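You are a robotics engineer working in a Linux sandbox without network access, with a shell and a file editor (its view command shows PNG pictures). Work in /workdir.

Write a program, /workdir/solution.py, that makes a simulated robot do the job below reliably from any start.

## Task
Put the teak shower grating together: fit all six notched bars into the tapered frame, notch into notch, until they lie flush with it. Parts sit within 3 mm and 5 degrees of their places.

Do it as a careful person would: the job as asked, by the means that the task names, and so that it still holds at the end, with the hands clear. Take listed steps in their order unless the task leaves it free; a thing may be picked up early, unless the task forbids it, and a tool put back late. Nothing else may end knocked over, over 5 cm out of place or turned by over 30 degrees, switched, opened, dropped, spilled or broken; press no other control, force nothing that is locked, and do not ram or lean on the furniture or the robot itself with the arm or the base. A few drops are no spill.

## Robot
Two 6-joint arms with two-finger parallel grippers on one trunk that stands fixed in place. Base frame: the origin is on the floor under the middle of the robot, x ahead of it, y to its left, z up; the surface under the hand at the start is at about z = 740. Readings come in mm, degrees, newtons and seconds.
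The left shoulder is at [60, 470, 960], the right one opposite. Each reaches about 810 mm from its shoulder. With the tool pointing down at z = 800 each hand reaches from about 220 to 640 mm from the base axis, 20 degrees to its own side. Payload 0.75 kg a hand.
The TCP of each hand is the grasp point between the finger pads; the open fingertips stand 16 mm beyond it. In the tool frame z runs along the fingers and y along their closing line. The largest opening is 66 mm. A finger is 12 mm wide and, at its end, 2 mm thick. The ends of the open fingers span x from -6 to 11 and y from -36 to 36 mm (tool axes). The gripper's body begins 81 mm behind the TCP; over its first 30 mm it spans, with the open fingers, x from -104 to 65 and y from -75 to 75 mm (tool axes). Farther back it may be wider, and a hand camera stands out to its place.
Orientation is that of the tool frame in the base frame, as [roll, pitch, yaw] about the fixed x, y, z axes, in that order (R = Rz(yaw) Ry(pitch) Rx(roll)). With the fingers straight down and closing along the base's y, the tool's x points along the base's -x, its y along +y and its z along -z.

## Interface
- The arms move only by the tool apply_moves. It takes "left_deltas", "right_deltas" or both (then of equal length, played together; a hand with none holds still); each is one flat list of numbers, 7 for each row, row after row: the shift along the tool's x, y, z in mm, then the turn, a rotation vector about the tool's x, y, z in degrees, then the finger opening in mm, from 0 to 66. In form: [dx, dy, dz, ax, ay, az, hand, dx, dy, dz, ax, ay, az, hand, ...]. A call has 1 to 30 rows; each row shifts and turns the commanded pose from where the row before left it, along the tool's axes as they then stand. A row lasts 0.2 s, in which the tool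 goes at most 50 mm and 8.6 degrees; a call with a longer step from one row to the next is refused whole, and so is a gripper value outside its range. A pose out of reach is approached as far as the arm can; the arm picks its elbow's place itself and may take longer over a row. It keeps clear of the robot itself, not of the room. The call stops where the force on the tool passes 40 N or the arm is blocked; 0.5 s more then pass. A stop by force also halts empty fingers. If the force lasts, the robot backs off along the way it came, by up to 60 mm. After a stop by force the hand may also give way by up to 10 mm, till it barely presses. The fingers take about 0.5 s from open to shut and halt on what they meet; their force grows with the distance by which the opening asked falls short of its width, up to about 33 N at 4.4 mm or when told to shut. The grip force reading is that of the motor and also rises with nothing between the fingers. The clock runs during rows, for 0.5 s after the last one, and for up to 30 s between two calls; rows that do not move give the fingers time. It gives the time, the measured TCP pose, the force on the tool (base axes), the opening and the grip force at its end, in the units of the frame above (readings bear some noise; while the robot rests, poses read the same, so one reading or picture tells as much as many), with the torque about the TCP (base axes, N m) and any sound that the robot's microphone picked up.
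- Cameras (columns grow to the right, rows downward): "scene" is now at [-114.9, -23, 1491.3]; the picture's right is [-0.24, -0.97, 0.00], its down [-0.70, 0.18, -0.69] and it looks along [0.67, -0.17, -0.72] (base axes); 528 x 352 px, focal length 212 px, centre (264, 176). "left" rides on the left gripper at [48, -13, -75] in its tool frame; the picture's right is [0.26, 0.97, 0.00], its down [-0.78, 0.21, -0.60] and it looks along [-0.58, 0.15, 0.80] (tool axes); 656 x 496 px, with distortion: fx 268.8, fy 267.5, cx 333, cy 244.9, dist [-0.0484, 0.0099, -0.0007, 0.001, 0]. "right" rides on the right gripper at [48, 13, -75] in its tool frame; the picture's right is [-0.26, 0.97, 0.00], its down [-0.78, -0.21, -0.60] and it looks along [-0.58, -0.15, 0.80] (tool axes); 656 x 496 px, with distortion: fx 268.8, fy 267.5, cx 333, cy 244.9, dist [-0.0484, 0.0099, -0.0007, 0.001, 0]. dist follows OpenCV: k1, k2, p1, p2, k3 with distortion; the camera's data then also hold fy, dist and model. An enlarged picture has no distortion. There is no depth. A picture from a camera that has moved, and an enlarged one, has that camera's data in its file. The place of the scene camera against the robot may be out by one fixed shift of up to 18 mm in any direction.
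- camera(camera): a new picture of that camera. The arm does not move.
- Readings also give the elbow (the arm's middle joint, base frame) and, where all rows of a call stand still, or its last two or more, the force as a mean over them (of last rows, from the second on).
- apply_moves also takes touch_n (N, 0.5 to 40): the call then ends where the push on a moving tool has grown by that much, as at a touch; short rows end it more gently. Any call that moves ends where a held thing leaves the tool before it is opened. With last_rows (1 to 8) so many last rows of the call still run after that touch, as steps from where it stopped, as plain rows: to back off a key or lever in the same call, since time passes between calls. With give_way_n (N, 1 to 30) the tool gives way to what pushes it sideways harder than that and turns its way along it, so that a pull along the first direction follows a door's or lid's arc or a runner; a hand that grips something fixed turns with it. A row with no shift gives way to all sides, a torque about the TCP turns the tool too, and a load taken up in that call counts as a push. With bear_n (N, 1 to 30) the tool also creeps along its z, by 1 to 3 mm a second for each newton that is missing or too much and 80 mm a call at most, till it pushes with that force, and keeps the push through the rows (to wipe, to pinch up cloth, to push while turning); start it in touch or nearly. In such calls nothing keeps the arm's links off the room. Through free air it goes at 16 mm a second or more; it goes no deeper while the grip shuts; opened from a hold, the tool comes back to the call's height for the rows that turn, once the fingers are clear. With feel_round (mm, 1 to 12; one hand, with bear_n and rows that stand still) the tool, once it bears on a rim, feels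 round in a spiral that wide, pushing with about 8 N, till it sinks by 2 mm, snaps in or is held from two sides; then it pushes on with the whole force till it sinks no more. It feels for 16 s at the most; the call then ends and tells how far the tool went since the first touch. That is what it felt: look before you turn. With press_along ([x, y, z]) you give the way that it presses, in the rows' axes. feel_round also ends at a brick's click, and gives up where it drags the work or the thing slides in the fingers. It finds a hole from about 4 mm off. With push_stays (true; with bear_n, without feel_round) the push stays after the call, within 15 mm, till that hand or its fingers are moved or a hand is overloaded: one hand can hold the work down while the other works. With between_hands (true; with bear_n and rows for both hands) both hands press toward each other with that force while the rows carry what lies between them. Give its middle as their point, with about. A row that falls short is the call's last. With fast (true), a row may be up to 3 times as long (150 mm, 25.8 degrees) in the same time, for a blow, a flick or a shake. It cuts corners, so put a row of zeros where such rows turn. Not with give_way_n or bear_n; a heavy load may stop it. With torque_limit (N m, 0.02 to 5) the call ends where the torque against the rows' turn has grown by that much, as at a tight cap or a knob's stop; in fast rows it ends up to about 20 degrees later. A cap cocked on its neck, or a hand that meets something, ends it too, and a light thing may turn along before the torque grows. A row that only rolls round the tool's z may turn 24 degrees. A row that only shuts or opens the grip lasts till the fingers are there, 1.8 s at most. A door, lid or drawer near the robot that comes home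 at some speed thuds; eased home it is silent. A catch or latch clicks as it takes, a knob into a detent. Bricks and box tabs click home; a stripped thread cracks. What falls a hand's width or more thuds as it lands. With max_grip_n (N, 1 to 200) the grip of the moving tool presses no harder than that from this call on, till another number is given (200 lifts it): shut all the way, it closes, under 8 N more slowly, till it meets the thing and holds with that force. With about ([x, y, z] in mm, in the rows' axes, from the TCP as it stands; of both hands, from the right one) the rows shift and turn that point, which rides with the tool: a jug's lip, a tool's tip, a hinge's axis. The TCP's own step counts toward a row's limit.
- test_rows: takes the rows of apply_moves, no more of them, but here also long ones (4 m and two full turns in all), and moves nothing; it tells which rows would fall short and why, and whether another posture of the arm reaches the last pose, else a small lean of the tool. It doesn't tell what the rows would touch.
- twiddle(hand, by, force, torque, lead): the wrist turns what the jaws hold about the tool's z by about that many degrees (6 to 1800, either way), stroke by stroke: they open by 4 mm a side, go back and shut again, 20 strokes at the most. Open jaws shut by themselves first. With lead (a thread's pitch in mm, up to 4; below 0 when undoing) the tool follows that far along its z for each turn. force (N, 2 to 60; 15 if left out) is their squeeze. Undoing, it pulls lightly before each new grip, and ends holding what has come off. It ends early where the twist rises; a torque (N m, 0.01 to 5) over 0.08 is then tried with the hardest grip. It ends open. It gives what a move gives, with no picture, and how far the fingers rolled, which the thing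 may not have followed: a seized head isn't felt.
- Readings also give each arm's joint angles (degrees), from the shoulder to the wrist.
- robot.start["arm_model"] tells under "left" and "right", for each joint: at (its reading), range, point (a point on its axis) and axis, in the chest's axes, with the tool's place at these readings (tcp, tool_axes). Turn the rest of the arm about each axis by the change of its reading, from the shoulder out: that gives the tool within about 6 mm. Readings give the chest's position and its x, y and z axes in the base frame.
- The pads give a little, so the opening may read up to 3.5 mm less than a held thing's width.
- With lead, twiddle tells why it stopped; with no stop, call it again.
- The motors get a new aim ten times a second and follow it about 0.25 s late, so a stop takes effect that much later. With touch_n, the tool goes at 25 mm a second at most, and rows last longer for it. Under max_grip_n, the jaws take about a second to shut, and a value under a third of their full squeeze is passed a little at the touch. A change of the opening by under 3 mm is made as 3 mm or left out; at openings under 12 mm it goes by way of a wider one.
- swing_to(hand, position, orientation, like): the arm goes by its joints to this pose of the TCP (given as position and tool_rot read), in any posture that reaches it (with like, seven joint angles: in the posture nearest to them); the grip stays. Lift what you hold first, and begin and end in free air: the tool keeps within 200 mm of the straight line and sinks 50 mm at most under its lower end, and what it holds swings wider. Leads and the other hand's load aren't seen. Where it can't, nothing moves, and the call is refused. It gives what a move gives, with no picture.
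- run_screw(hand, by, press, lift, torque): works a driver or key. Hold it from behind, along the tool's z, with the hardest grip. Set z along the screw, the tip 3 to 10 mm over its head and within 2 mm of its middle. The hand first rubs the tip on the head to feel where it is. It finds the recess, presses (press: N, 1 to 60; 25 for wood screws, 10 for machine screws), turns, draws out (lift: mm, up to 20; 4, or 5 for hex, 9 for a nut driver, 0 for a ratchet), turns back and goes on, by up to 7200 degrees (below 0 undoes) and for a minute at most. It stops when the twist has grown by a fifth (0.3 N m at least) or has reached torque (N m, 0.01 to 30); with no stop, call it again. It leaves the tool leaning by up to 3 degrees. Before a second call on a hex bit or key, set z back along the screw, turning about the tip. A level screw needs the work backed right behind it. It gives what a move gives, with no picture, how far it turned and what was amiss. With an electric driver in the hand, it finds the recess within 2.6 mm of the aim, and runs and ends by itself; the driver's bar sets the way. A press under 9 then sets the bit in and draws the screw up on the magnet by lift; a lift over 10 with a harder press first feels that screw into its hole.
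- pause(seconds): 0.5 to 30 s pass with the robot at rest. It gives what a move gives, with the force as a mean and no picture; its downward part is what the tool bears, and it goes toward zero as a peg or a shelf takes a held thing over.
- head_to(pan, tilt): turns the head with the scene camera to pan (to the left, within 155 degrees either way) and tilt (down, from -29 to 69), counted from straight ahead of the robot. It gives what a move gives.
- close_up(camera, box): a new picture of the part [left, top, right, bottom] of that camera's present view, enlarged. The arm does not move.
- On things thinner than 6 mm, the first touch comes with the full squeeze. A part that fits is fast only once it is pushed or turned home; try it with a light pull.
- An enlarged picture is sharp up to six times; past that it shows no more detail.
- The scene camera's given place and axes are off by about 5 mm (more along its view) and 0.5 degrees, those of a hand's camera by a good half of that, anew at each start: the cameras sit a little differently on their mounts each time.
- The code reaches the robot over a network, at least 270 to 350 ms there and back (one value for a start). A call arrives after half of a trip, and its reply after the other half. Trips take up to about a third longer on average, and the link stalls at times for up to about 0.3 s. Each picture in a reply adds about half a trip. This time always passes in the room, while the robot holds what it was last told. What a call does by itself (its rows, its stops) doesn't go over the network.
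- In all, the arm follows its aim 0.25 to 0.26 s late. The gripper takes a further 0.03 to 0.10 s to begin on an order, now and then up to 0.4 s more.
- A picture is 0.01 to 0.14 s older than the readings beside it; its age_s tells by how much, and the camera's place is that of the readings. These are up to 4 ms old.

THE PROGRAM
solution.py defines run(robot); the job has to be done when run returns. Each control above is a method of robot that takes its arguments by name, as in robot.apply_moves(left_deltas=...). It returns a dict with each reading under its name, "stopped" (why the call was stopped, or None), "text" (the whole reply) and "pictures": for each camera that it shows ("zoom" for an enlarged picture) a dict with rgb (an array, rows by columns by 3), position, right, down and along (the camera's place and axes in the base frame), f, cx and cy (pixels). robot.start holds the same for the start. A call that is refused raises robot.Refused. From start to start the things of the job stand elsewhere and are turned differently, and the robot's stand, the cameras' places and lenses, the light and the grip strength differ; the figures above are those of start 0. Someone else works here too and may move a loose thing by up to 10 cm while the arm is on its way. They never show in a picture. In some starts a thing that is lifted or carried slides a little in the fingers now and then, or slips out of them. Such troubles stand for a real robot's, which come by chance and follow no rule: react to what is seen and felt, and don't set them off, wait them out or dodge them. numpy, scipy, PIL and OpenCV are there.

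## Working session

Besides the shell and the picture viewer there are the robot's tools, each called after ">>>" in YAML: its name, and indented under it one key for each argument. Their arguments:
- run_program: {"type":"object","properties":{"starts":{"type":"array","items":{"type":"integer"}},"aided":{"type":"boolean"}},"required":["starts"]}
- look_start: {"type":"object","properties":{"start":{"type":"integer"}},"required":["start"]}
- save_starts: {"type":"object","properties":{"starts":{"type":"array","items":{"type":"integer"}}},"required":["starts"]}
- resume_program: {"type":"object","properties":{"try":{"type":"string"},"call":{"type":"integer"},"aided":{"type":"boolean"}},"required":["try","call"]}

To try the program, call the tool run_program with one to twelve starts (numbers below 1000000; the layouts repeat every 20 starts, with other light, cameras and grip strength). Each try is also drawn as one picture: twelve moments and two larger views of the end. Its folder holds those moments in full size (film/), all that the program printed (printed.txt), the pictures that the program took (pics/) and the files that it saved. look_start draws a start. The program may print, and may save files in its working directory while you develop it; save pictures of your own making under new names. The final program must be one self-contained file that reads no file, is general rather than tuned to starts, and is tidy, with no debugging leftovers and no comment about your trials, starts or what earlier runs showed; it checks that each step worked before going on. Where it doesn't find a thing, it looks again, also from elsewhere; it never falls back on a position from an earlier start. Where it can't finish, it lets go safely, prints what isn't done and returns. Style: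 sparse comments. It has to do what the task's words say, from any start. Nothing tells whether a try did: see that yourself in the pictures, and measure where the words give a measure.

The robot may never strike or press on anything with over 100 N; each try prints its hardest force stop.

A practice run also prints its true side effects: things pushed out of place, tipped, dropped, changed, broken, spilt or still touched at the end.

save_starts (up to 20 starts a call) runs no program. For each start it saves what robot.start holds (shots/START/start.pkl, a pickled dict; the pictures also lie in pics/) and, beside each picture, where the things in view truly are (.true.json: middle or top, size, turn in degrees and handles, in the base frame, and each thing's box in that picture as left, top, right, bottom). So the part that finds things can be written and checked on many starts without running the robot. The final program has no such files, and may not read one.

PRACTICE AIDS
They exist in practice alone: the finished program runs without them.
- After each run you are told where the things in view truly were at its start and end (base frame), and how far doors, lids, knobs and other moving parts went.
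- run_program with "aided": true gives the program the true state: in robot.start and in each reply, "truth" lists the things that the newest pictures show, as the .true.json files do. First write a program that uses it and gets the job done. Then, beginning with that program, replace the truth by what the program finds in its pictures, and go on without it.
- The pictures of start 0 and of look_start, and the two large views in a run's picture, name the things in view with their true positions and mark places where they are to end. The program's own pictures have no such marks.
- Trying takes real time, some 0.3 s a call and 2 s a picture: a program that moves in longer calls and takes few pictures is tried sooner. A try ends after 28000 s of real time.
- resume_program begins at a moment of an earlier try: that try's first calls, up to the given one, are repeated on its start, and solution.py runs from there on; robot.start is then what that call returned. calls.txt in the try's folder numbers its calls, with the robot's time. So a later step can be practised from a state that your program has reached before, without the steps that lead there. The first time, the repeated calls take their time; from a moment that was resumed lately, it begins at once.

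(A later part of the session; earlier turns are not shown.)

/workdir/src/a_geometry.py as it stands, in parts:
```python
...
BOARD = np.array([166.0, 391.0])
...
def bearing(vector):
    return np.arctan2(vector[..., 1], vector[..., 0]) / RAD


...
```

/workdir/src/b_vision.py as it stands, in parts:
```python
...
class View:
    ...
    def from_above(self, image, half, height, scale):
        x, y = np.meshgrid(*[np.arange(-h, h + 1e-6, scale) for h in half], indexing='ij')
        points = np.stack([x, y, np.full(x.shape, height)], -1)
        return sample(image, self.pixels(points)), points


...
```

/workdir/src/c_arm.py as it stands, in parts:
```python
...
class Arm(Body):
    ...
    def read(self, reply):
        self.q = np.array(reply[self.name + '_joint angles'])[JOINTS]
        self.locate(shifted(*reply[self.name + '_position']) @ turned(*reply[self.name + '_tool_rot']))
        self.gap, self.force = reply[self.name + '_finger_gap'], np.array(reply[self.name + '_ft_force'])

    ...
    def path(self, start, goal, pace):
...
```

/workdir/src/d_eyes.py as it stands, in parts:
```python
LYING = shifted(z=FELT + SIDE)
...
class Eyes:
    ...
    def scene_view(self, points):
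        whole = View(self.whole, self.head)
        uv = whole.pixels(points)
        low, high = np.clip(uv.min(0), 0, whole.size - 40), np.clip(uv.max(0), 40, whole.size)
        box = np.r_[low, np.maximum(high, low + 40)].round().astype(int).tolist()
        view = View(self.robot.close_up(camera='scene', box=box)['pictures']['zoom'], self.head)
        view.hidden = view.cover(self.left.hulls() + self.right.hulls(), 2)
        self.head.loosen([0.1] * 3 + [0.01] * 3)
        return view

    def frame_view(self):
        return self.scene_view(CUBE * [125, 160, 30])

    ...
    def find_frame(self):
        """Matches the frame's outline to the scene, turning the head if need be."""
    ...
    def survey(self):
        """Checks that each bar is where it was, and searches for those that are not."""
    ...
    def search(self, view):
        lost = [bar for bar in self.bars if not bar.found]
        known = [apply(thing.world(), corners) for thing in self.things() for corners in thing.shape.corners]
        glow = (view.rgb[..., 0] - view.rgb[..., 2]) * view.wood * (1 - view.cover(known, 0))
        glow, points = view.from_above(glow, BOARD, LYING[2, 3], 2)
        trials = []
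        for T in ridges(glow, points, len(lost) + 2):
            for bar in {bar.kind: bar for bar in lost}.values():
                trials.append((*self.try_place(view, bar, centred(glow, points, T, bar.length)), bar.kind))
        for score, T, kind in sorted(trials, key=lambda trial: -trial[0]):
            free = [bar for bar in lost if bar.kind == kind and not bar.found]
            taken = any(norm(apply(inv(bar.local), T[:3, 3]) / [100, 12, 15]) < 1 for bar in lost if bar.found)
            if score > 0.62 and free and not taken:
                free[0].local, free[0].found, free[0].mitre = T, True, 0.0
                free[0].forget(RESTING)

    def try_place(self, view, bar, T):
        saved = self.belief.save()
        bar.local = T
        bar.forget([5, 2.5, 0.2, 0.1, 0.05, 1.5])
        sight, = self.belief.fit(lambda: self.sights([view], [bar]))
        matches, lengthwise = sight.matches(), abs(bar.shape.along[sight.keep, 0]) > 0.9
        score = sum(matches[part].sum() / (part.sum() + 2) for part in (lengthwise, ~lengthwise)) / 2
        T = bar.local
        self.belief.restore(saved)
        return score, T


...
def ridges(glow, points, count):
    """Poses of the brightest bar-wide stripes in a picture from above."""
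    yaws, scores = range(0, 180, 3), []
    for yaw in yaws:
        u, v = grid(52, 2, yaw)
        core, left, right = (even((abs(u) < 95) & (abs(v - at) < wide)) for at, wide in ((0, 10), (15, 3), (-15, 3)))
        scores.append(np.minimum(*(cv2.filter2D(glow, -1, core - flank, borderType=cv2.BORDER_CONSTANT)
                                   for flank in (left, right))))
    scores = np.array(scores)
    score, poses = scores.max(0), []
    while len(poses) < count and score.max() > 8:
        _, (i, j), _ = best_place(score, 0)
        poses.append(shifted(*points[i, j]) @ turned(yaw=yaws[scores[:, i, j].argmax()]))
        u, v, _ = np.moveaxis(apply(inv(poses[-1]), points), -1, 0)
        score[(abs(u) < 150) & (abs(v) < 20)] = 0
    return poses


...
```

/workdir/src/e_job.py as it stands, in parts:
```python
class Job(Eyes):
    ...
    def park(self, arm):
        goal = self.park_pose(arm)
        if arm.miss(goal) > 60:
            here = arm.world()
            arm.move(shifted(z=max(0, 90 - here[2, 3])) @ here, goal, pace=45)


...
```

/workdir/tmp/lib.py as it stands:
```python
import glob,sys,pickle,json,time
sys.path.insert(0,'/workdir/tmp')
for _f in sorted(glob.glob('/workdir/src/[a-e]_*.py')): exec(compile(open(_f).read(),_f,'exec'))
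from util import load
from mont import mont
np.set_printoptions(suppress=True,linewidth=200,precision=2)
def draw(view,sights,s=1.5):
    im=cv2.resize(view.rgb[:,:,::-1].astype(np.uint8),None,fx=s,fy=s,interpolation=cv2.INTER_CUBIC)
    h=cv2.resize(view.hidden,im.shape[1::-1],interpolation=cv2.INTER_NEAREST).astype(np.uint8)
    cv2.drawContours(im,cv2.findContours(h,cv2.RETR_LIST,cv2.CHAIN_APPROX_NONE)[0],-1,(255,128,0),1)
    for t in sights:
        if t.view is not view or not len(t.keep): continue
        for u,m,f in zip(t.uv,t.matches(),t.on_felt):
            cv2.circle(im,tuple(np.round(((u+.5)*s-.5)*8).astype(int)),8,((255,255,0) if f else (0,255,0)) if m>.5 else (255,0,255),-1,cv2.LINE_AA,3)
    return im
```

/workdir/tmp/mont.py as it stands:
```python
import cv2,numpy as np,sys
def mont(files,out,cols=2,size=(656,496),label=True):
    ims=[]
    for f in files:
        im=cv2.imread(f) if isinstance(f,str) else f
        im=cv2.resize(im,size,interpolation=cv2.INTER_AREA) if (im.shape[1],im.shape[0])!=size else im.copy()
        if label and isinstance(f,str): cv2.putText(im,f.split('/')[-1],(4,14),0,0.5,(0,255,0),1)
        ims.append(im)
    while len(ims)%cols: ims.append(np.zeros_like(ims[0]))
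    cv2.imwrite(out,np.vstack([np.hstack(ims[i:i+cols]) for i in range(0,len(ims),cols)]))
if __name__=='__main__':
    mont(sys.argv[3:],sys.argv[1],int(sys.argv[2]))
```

```bash
cd /workdir && ls runs/007_start0 runs/007_start0/pics && cat > tmp/replay.py <<'E'
from lib import *
import zlib
def getlog(d): return pickle.loads(zlib.decompress(open(d+'/log.pkz','rb').read()))
class Refused(Exception): pass
class Done(BaseException): pass
class Replay:
    Refused=Refused
    def __init__(s,d,stop=None):
        s.start,s.log=getlog(d); s.n=0; s.stop=stop
    def __getattr__(s,name):
        def call(**kw):
            if s.n>=len(s.log) or s.n==s.stop: raise Done()
            n,k,r=s.log[s.n]; s.n+=1
            if n!=name: print('MISMATCH',s.n,n,name); raise Done()
            return r
        return call
E
python3 tmp/mont.py tmp/a.png 3 runs/007_start0/pics/00[4-6]*.png runs/007_start4/pics/00[4-6]*.png runs/007_start8/pics/00[4-6]*.png;  cat runs/007_start0/calls.txt
```

```text
runs/007_start0:
calls.txt
film
film.png
log.pkz
pics
printed.txt
solution.py

runs/007_start0/pics:
000_left.json
000_left.png
000_right.json
000_right.png
000_scene.json
000_scene.png
004_scene.json
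004_scene.png
005_zoom.json
005_zoom.png
006_zoom.json
006_zoom.png
009_zoom.json
009_zoom.png
013_zoom.json
013_zoom.png
1 3.9 s apply_moves
2 7.3 s apply_moves
3 7.7 s camera
4 8.5 s close_up
5 9.1 s close_up
6 13.7 s apply_moves
7 14.1 s close_up
8 17.4 s apply_moves
9 21.5 s apply_moves
10 21.8 s close_up
11 26.5 s apply_moves
```

View /workdir/tmp/a.png

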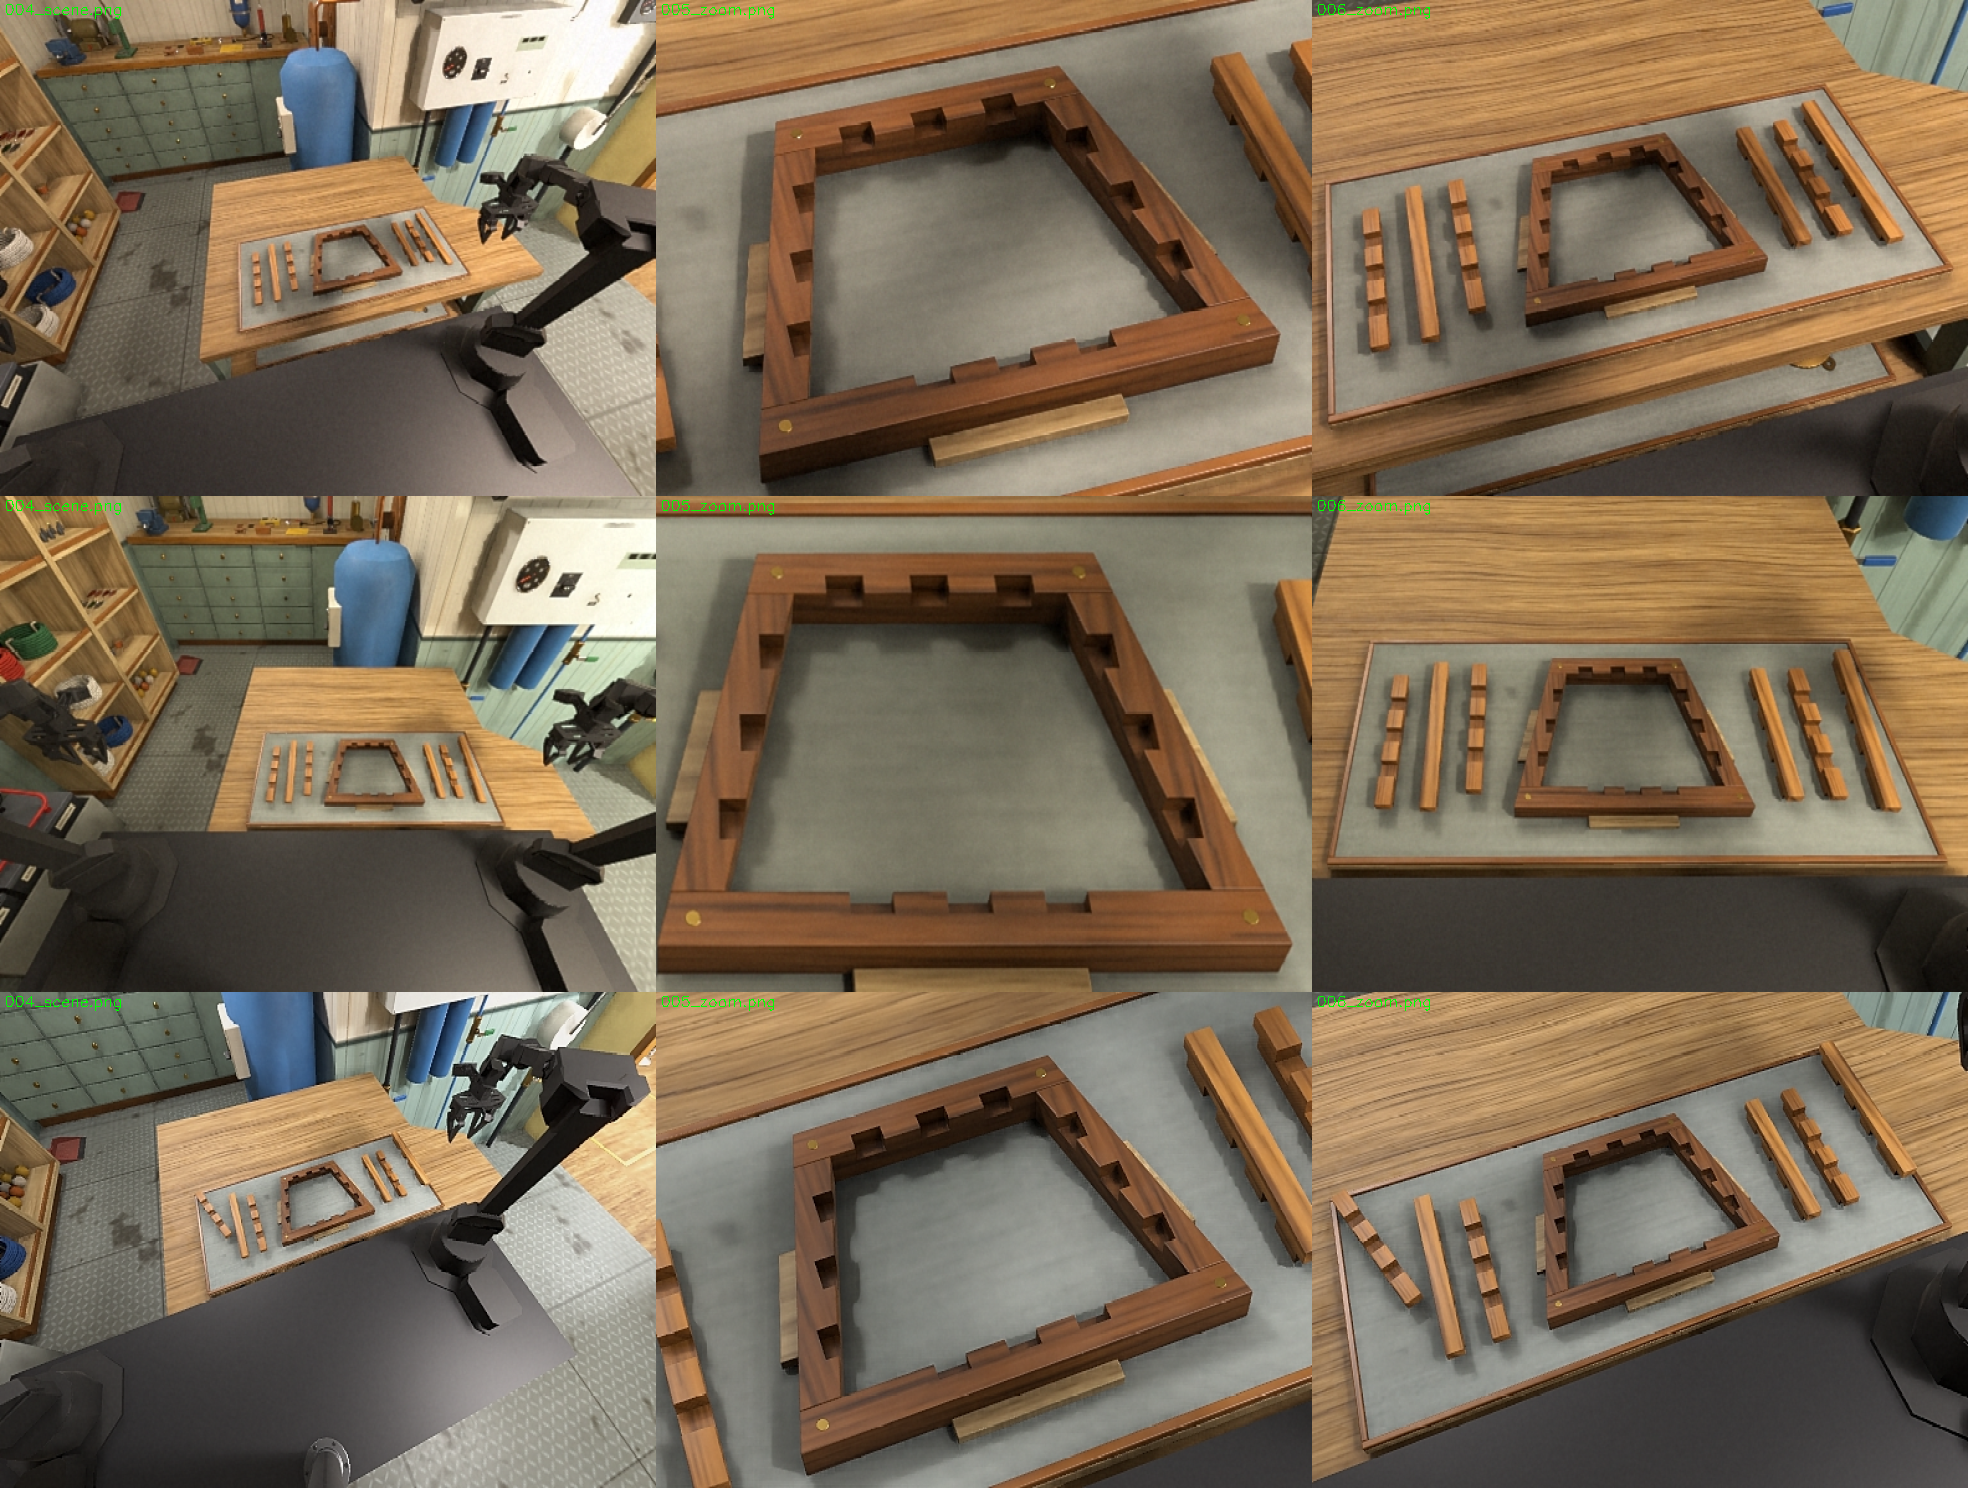

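```bash
cd /workdir && cat > tmp/t8.py <<'E'
import sys; sys.path.insert(0,'tmp')
from replay import *
import lib
r=Replay(sys.argv[1]); job=Job(r)
job.park(job.left); job.park(job.right); job.find_frame()
print([ (k,r_['pictures']['zoom']['rgb'].shape,r_['pictures']['zoom']['f']) for n,k,r_ in r.log if n=='close_up'])
ot=job.try_place
def tp(view,bar,T):
    s,T2=ot(view,bar,T); print(bar.kind,T[:2,3],round(bearing(T[:3,0])),'->',T2[:2,3],round(s,2)); return s,T2
job.try_place=tp
job.survey()
v=job.seen[0].view
cv2.imwrite('tmp/a.png',draw(v,job.seen,3))
E
python3 tmp/t8.py runs/007_start0
```

```text
[({'camera': 'scene', 'box': [240, 151, 326, 212]}, (352, 528, 3), 1222.5), ({'camera': 'scene', 'box': [188, 141, 384, 238]}, (352, 528, 3), 570.7), ({'camera': 'right', 'box': [0, 0, 656, 496]}, (502, 656, 3), 252.7), ({'camera': 'left', 'box': [0, 0, 656, 496]}, (502, 656, 3), 252.7)]
bearer [ 12. 273.] 0 -> [ 12.92 274.38] 0.75
long slat [-12. 273.] 0 -> [-13.15 274.09] 0.77
medium slat [ -2. 273.] 0 -> [  0.01 274.11] 0.98
short slat [ 12. 273.] 0 -> [ 11.62 274.14] 0.86
bearer [  66. -383.] 0 -> [  64.66 -379.35] 0.26
long slat [  40. -383.] 0 -> [  39.65 -383.77] 0.3
medium slat [  54. -383.] 0 -> [  54.05 -383.73] 0.32
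short slat [  66. -383.] 0 -> [  65.4  -383.72] 0.3
bearer [  8. 215.] 0 -> [  9.91 214.27] 0.99
long slat [ 40. 215.] 0 -> [ 36.26 214.29] 0.81
medium slat [ -2. 215.] 0 -> [ -4.1 214.3] 0.75
short slat [  8. 215.] 0 -> [ 10.88 214.31] 0.98
bearer [-12. 333.] 0 -> [-10.1  334.11] 0.95
long slat [-38. 333.] 0 -> [-36.82 333.65] 0.61
medium slat [-12. 333.] 0 -> [-13.07 333.81] 0.67
short slat [-12. 333.] 0 -> [ -9.08 333.78] 0.94
bearer [ 156. -291.] 90 -> [ 154.86 -288.85] 0.32
long slat [ 156. -265.] 90 -> [ 154.52 -263.64] 0.28
medium slat [ 156. -279.] 90 -> [ 154.58 -280.52] 0.31
short slat [ 156. -291.] 90 -> [ 154.59 -288.95] 0.28
bearer [156.  57.] 90 -> [154.26  56.2 ] 0.32
long slat [156.  11.] 90 -> [154.11   9.85] 0.33
medium slat [156.  -9.] 90 -> [154.1   -8.37] 0.33
short slat [156.  57.] 90 -> [154.14  56.37] 0.28
bearer [156. -75.] 90 -> [154.18 -74.55] 0.34
long slat [156. -61.] 90 -> [154.18 -61.92] 0.34
medium slat [156. -73.] 90 -> [154.2  -73.08] 0.34
short slat [156. -75.] 90 -> [154.18 -75.02] 0.32
bearer [156. 235.] 90 -> [154.34 235.21] 0.27
long slat [156. 181.] 90 -> [154.25 182.34] 0.27
medium slat [156. 233.] 90 -> [154.22 234.2 ] 0.26
short slat [156. 235.] 90 -> [154.24 234.99] 0.26
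```

View /workdir/tmp/a.png

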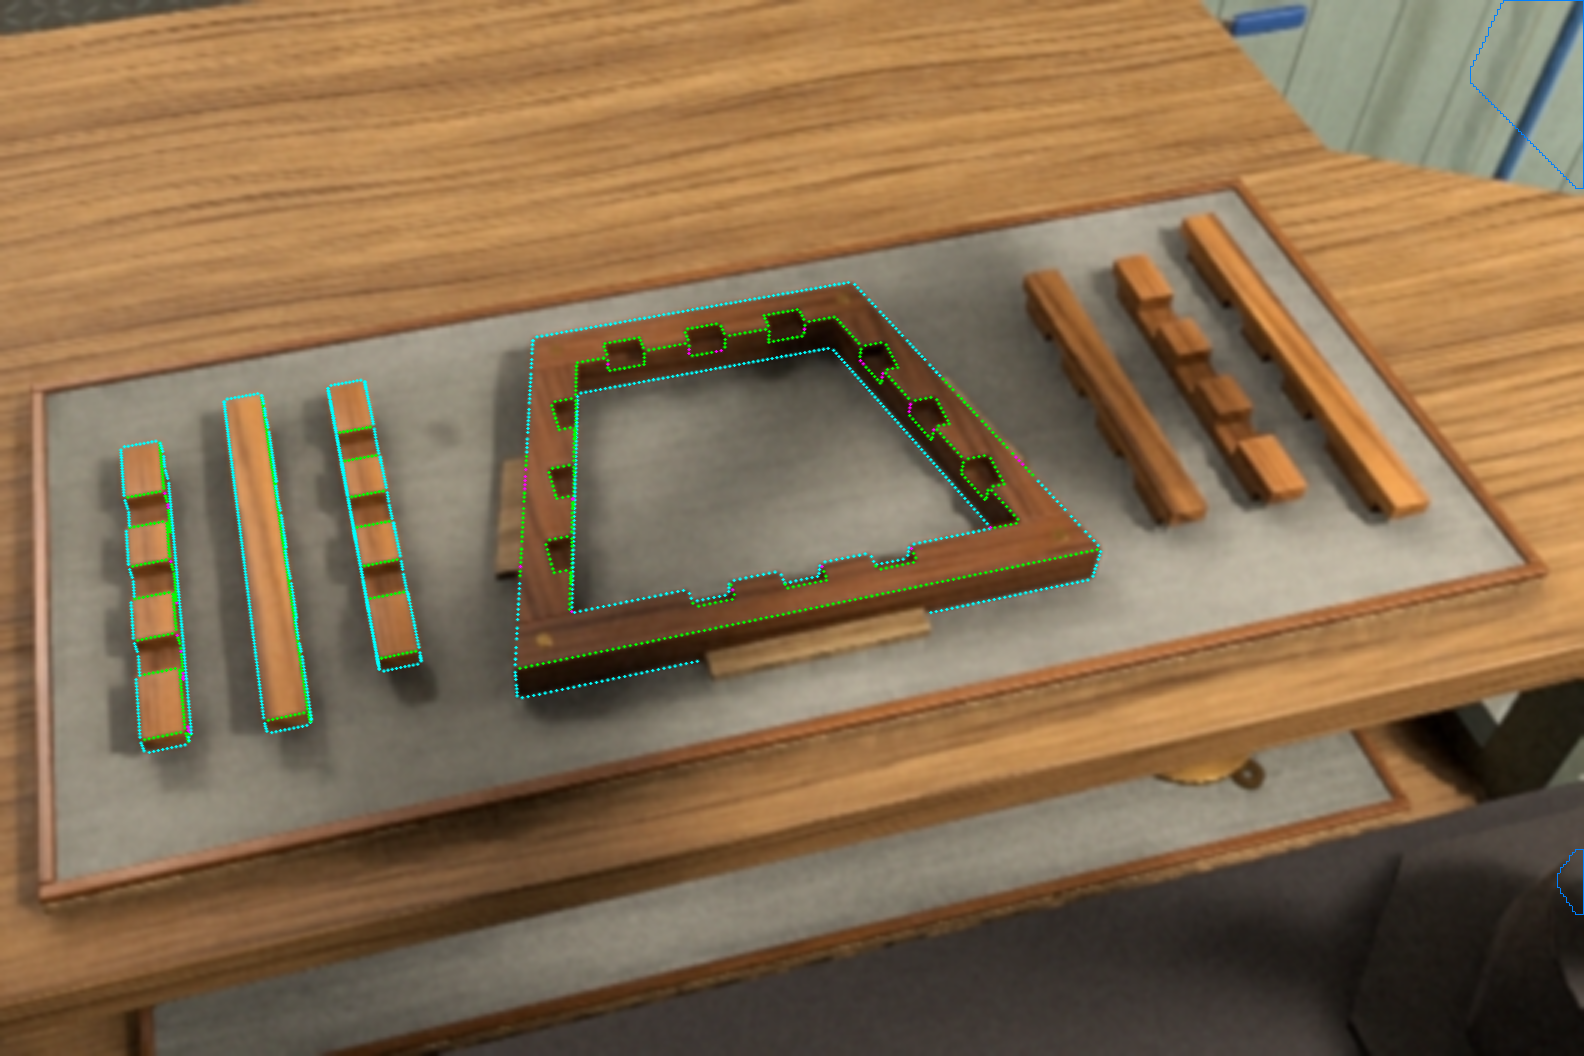

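```bash
cd /workdir && python3 - <<'E'
s=open('src/d_eyes.py').read()
s=s.replace("""        low, high = np.clip(uv.min(0), 0, whole.size - 40), np.clip(uv.max(0), 40, whole.size)
        box = np.r_[low, np.maximum(high, low + 40)].round().astype(int).tolist()
""","""        size = whole.size * np.clip((np.ptp(uv, axis=0) / whole.size).max(), 1 / 6, 1)
        low = np.clip((uv.min(0) + uv.max(0) - size) / 2, 0, whole.size - size)
        box = np.r_[low, low + size].round().astype(int).tolist()
""")
s=s.replace("CUBE * [125, 160, 30])","CUBE * [120, 150, 22])")
s=s.replace("glow, points = view.from_above(glow, BOARD, LYING[2, 3], 2)","glow, points = view.from_above(glow, BOARD + 40, LYING[2, 3], 2)")
s=s.replace("len(lost) + 2","len(lost) + 3")
s=s.replace("""        for score, T, kind in sorted(""","""        for _, score, T, kind in sorted(""")
s=s.replace("""        return score, T
""","""        return np.sum((matches - 0.6) * np.where(lengthwise, 0.3, 1)), score, T
""")
s=s.replace("""        scores.append(np.minimum(*(cv2.filter2D(glow, -1, core - flank, borderType=cv2.BORDER_CONSTANT)
                                   for flank in (left, right))))
    scores = np.array(scores)
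    score, poses = scores.max(0), []
    while len(poses) < count and score.max() > 8:""","""        scores.append(np.minimum(*(cv2.filter2D(glow, -1, core - flank) for flank in (left, right))))
    scores = np.array(scores)
    score, poses = scores.max(0) * (abs(points[..., :2]) < BOARD).all(2), []
    while len(poses) < count and score.max() > 4:""")
open('src/d_eyes.py','w').write(s)
s=open('tmp/t8.py').read()
s=s.replace("s,T2=ot","a,s,T2=ot").replace("round(s,2)); return s,T2","round(s,2),round(a)); return a,s,T2")
open('tmp/t8.py','w').write(s)
E
python3 tmp/t8.py runs/007_start0; python3 tmp/t8.py runs/007_start8
```

```text
[({'camera': 'scene', 'box': [240, 151, 326, 212]}, (352, 528, 3), 1222.5), ({'camera': 'scene', 'box': [188, 141, 384, 238]}, (352, 528, 3), 570.7), ({'camera': 'right', 'box': [0, 0, 656, 496]}, (502, 656, 3), 252.7), ({'camera': 'left', 'box': [0, 0, 656, 496]}, (502, 656, 3), 252.7)]
bearer [ 12. 273.] 0 -> [ 12.92 274.38] 0.75 19
long slat [-12. 273.] 0 -> [-13.15 274.09] 0.77 38
medium slat [ -2. 273.] 0 -> [  0.01 274.11] 0.98 68
short slat [ 12. 273.] 0 -> [ 11.62 274.14] 0.86 46
bearer [  8. 215.] 0 -> [  9.91 214.27] 0.99 92
long slat [-18. 215.] 0 -> [-16.88 214.29] 0.7 24
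medium slat [ -2. 215.] 0 -> [ -4.1 214.3] 0.75 31
short slat [  8. 215.] 0 -> [ 10.88 214.31] 0.98 65
bearer [-12. 333.] 0 -> [-10.1  334.11] 0.95 77
long slat [-36. 333.] 0 -> [-36.56 333.66] 0.61 8
medium slat [-12. 333.] 0 -> [-13.07 333.81] 0.67 19
short slat [-12. 333.] 0 -> [ -9.08 333.78] 0.94 56
bearer [ -30. -337.] 0 -> [ -26.04 -339.27] 0.59 -10
long slat [  -4. -337.] 0 -> [   0.21 -339.26] 0.98 77
medium slat [ -18. -337.] 0 -> [ -12.27 -339.15] 0.75 31
short slat [ -30. -337.] 0 -> [ -24.77 -339.08] 0.73 25
bearer [  -4. -217.] 0 -> [  -0.18 -219.73] 0.67 7
long slat [ -26. -217.] 0 -> [ -25.46 -219.6 ] 0.53 -9
medium slat [   2. -217.] 0 -> [   0.42 -219.74] 0.66 15
short slat [  -4. -217.] 0 -> [   0.28 -219.64] 0.9 54
bearer [  -4.01 -274.79] 3 -> [   0.23 -279.56] 0.96 81
long slat [ -27.97 -276.05] 3 -> [ -30.   -276.39] 0.37 -43
medium slat [   3.98 -274.37] 3 -> [   5.8  -275.01] 0.44 -26
short slat [  -4.01 -274.79] 3 -> [   0.85 -275.08] 0.63 7
bearer [ 106. -335.] 0 -> [ 104.44 -339.15] 0.45 -41
long slat [  80. -335.] 0 -> [  77.45 -339.04] 0.49 -17
medium slat [  94. -335.] 0 -> [  94.66 -338.94] 0.47 -20
short slat [ 106. -335.] 0 -> [ 100.17 -338.94] 0.6 2
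bearer [-106.  273.] 0 -> [-107.15  274.2 ] 0.52 -22
long slat [-84. 273.] 0 -> [-81.75 273.98] 0.65 12
medium slat [-94. 273.] 0 -> [-93.99 274.01] 0.62 7
short slat [-106.  273.] 0 -> [-106.41  274.08] 0.6 2
bearer [-140.  -39.] 90 -> [-139.75  -37.81] 0.26 -78
long slat [-140.  -65.] 90 -> [-140.06  -63.98] 0.24 -67
medium slat [-140.  -51.] 90 -> [-139.75  -51.27] 0.26 -60
short slat [-140.  -39.] 90 -> [-139.41  -38.93] 0.27 -56
[({'camera': 'scene', 'box': [211, 110, 304, 183]}, (352, 528, 3), 994.0), ({'camera': 'scene', 'box': [151, 94, 363, 217]}, (352, 528, 3), 513.4), ({'camera': 'right', 'box': [0, 0, 656, 496]}, (502, 656, 3), 252.7), ({'camera': 'left', 'box': [0, 0, 656, 496]}, (502, 656, 3), 252.7)]
bearer [ 12. 273.] 0 -> [ 12.56 274.27] 0.7 10
long slat [-12. 273.] 0 -> [-12.77 273.88] 0.69 27
medium slat [ -2. 273.] 0 -> [  0.02 273.96] 0.88 51
short slat [ 12. 273.] 0 -> [ 11.92 273.9 ] 0.72 25
bearer [-16. 217.] 0 -> [-13.94 217.41] 0.99 89
long slat [  6. 217.] 0 -> [ 11.94 217.29] 0.78 37
medium slat [-14. 217.] 0 -> [-14.5  217.12] 0.66 20
short slat [-16. 217.] 0 -> [-13.08 217.14] 0.98 64
bearer [  -2. -217.] 0 -> [  -0.52 -219.6 ] 0.69 12
long slat [ -26. -217.] 0 -> [ -25.25 -219.57] 0.58 2
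medium slat [   4. -217.] 0 -> [   0.86 -219.57] 0.68 21
short slat [  -2. -217.] 0 -> [   0.33 -219.53] 0.95 62
bearer [ 59.87 343.72] 21 -> [ 65.07 344.93] 0.94 75
long slat [ 86.01 353.75] 21 -> [ 89.31 354.41] 0.78 34
medium slat [ 71.07 348.02] 21 -> [ 70.16 347.33] 0.8 38
short slat [ 61.73 344.43] 21 -> [ 65.85 345.52] 0.9 51
bearer [  -2. -275.] 0 -> [   0.17 -279.25] 0.95 78
long slat [ -26. -275.] 0 -> [ -26.47 -279.06] 0.51 -11
medium slat [   6. -275.] 0 -> [   8.2  -279.02] 0.63 9
short slat [  -2. -275.] 0 -> [   0.93 -279.03] 0.79 36
bearer [-98. 273.] 0 -> [-97.62 273.7 ] 0.46 -36
long slat [-84. 273.] 0 -> [-85.54 273.63] 0.44 -20
medium slat [-86. 273.] 0 -> [-83.92 273.62] 0.53 -7
short slat [-98. 273.] 0 -> [-96.42 273.65] 0.54 -7
bearer [   8. -379.] 0 -> [  10.67 -377.9 ] 0.65 4
long slat [  36. -379.] 0 -> [  37.24 -377.89] 0.96 72
medium slat [  20. -379.] 0 -> [  24.52 -377.76] 0.72 27
short slat [   8. -379.] 0 -> [  12.01 -377.68] 0.67 14
bearer [106. 217.] 0 -> [106.33 217.83] 0.46 -33
long slat [ 84. 217.] 0 -> [ 81.29 217.5 ] 0.56 -4
medium slat [ 94. 217.] 0 -> [ 91.92 217.41] 0.51 -13
short slat [106. 217.] 0 -> [106.89 217.4 ] 0.44 -23
bearer [ -98. -217.] 0 -> [ -96.93 -219.52] 0.43 -42
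long slat [-196. -217.] 0 -> [-195.92 -217.49] 0.23 -70
medium slat [ -96. -217.] 0 -> [ -98.25 -219.43] 0.39 -33
short slat [ -98. -217.] 0 -> [ -97.48 -219.41] 0.5 -15
```

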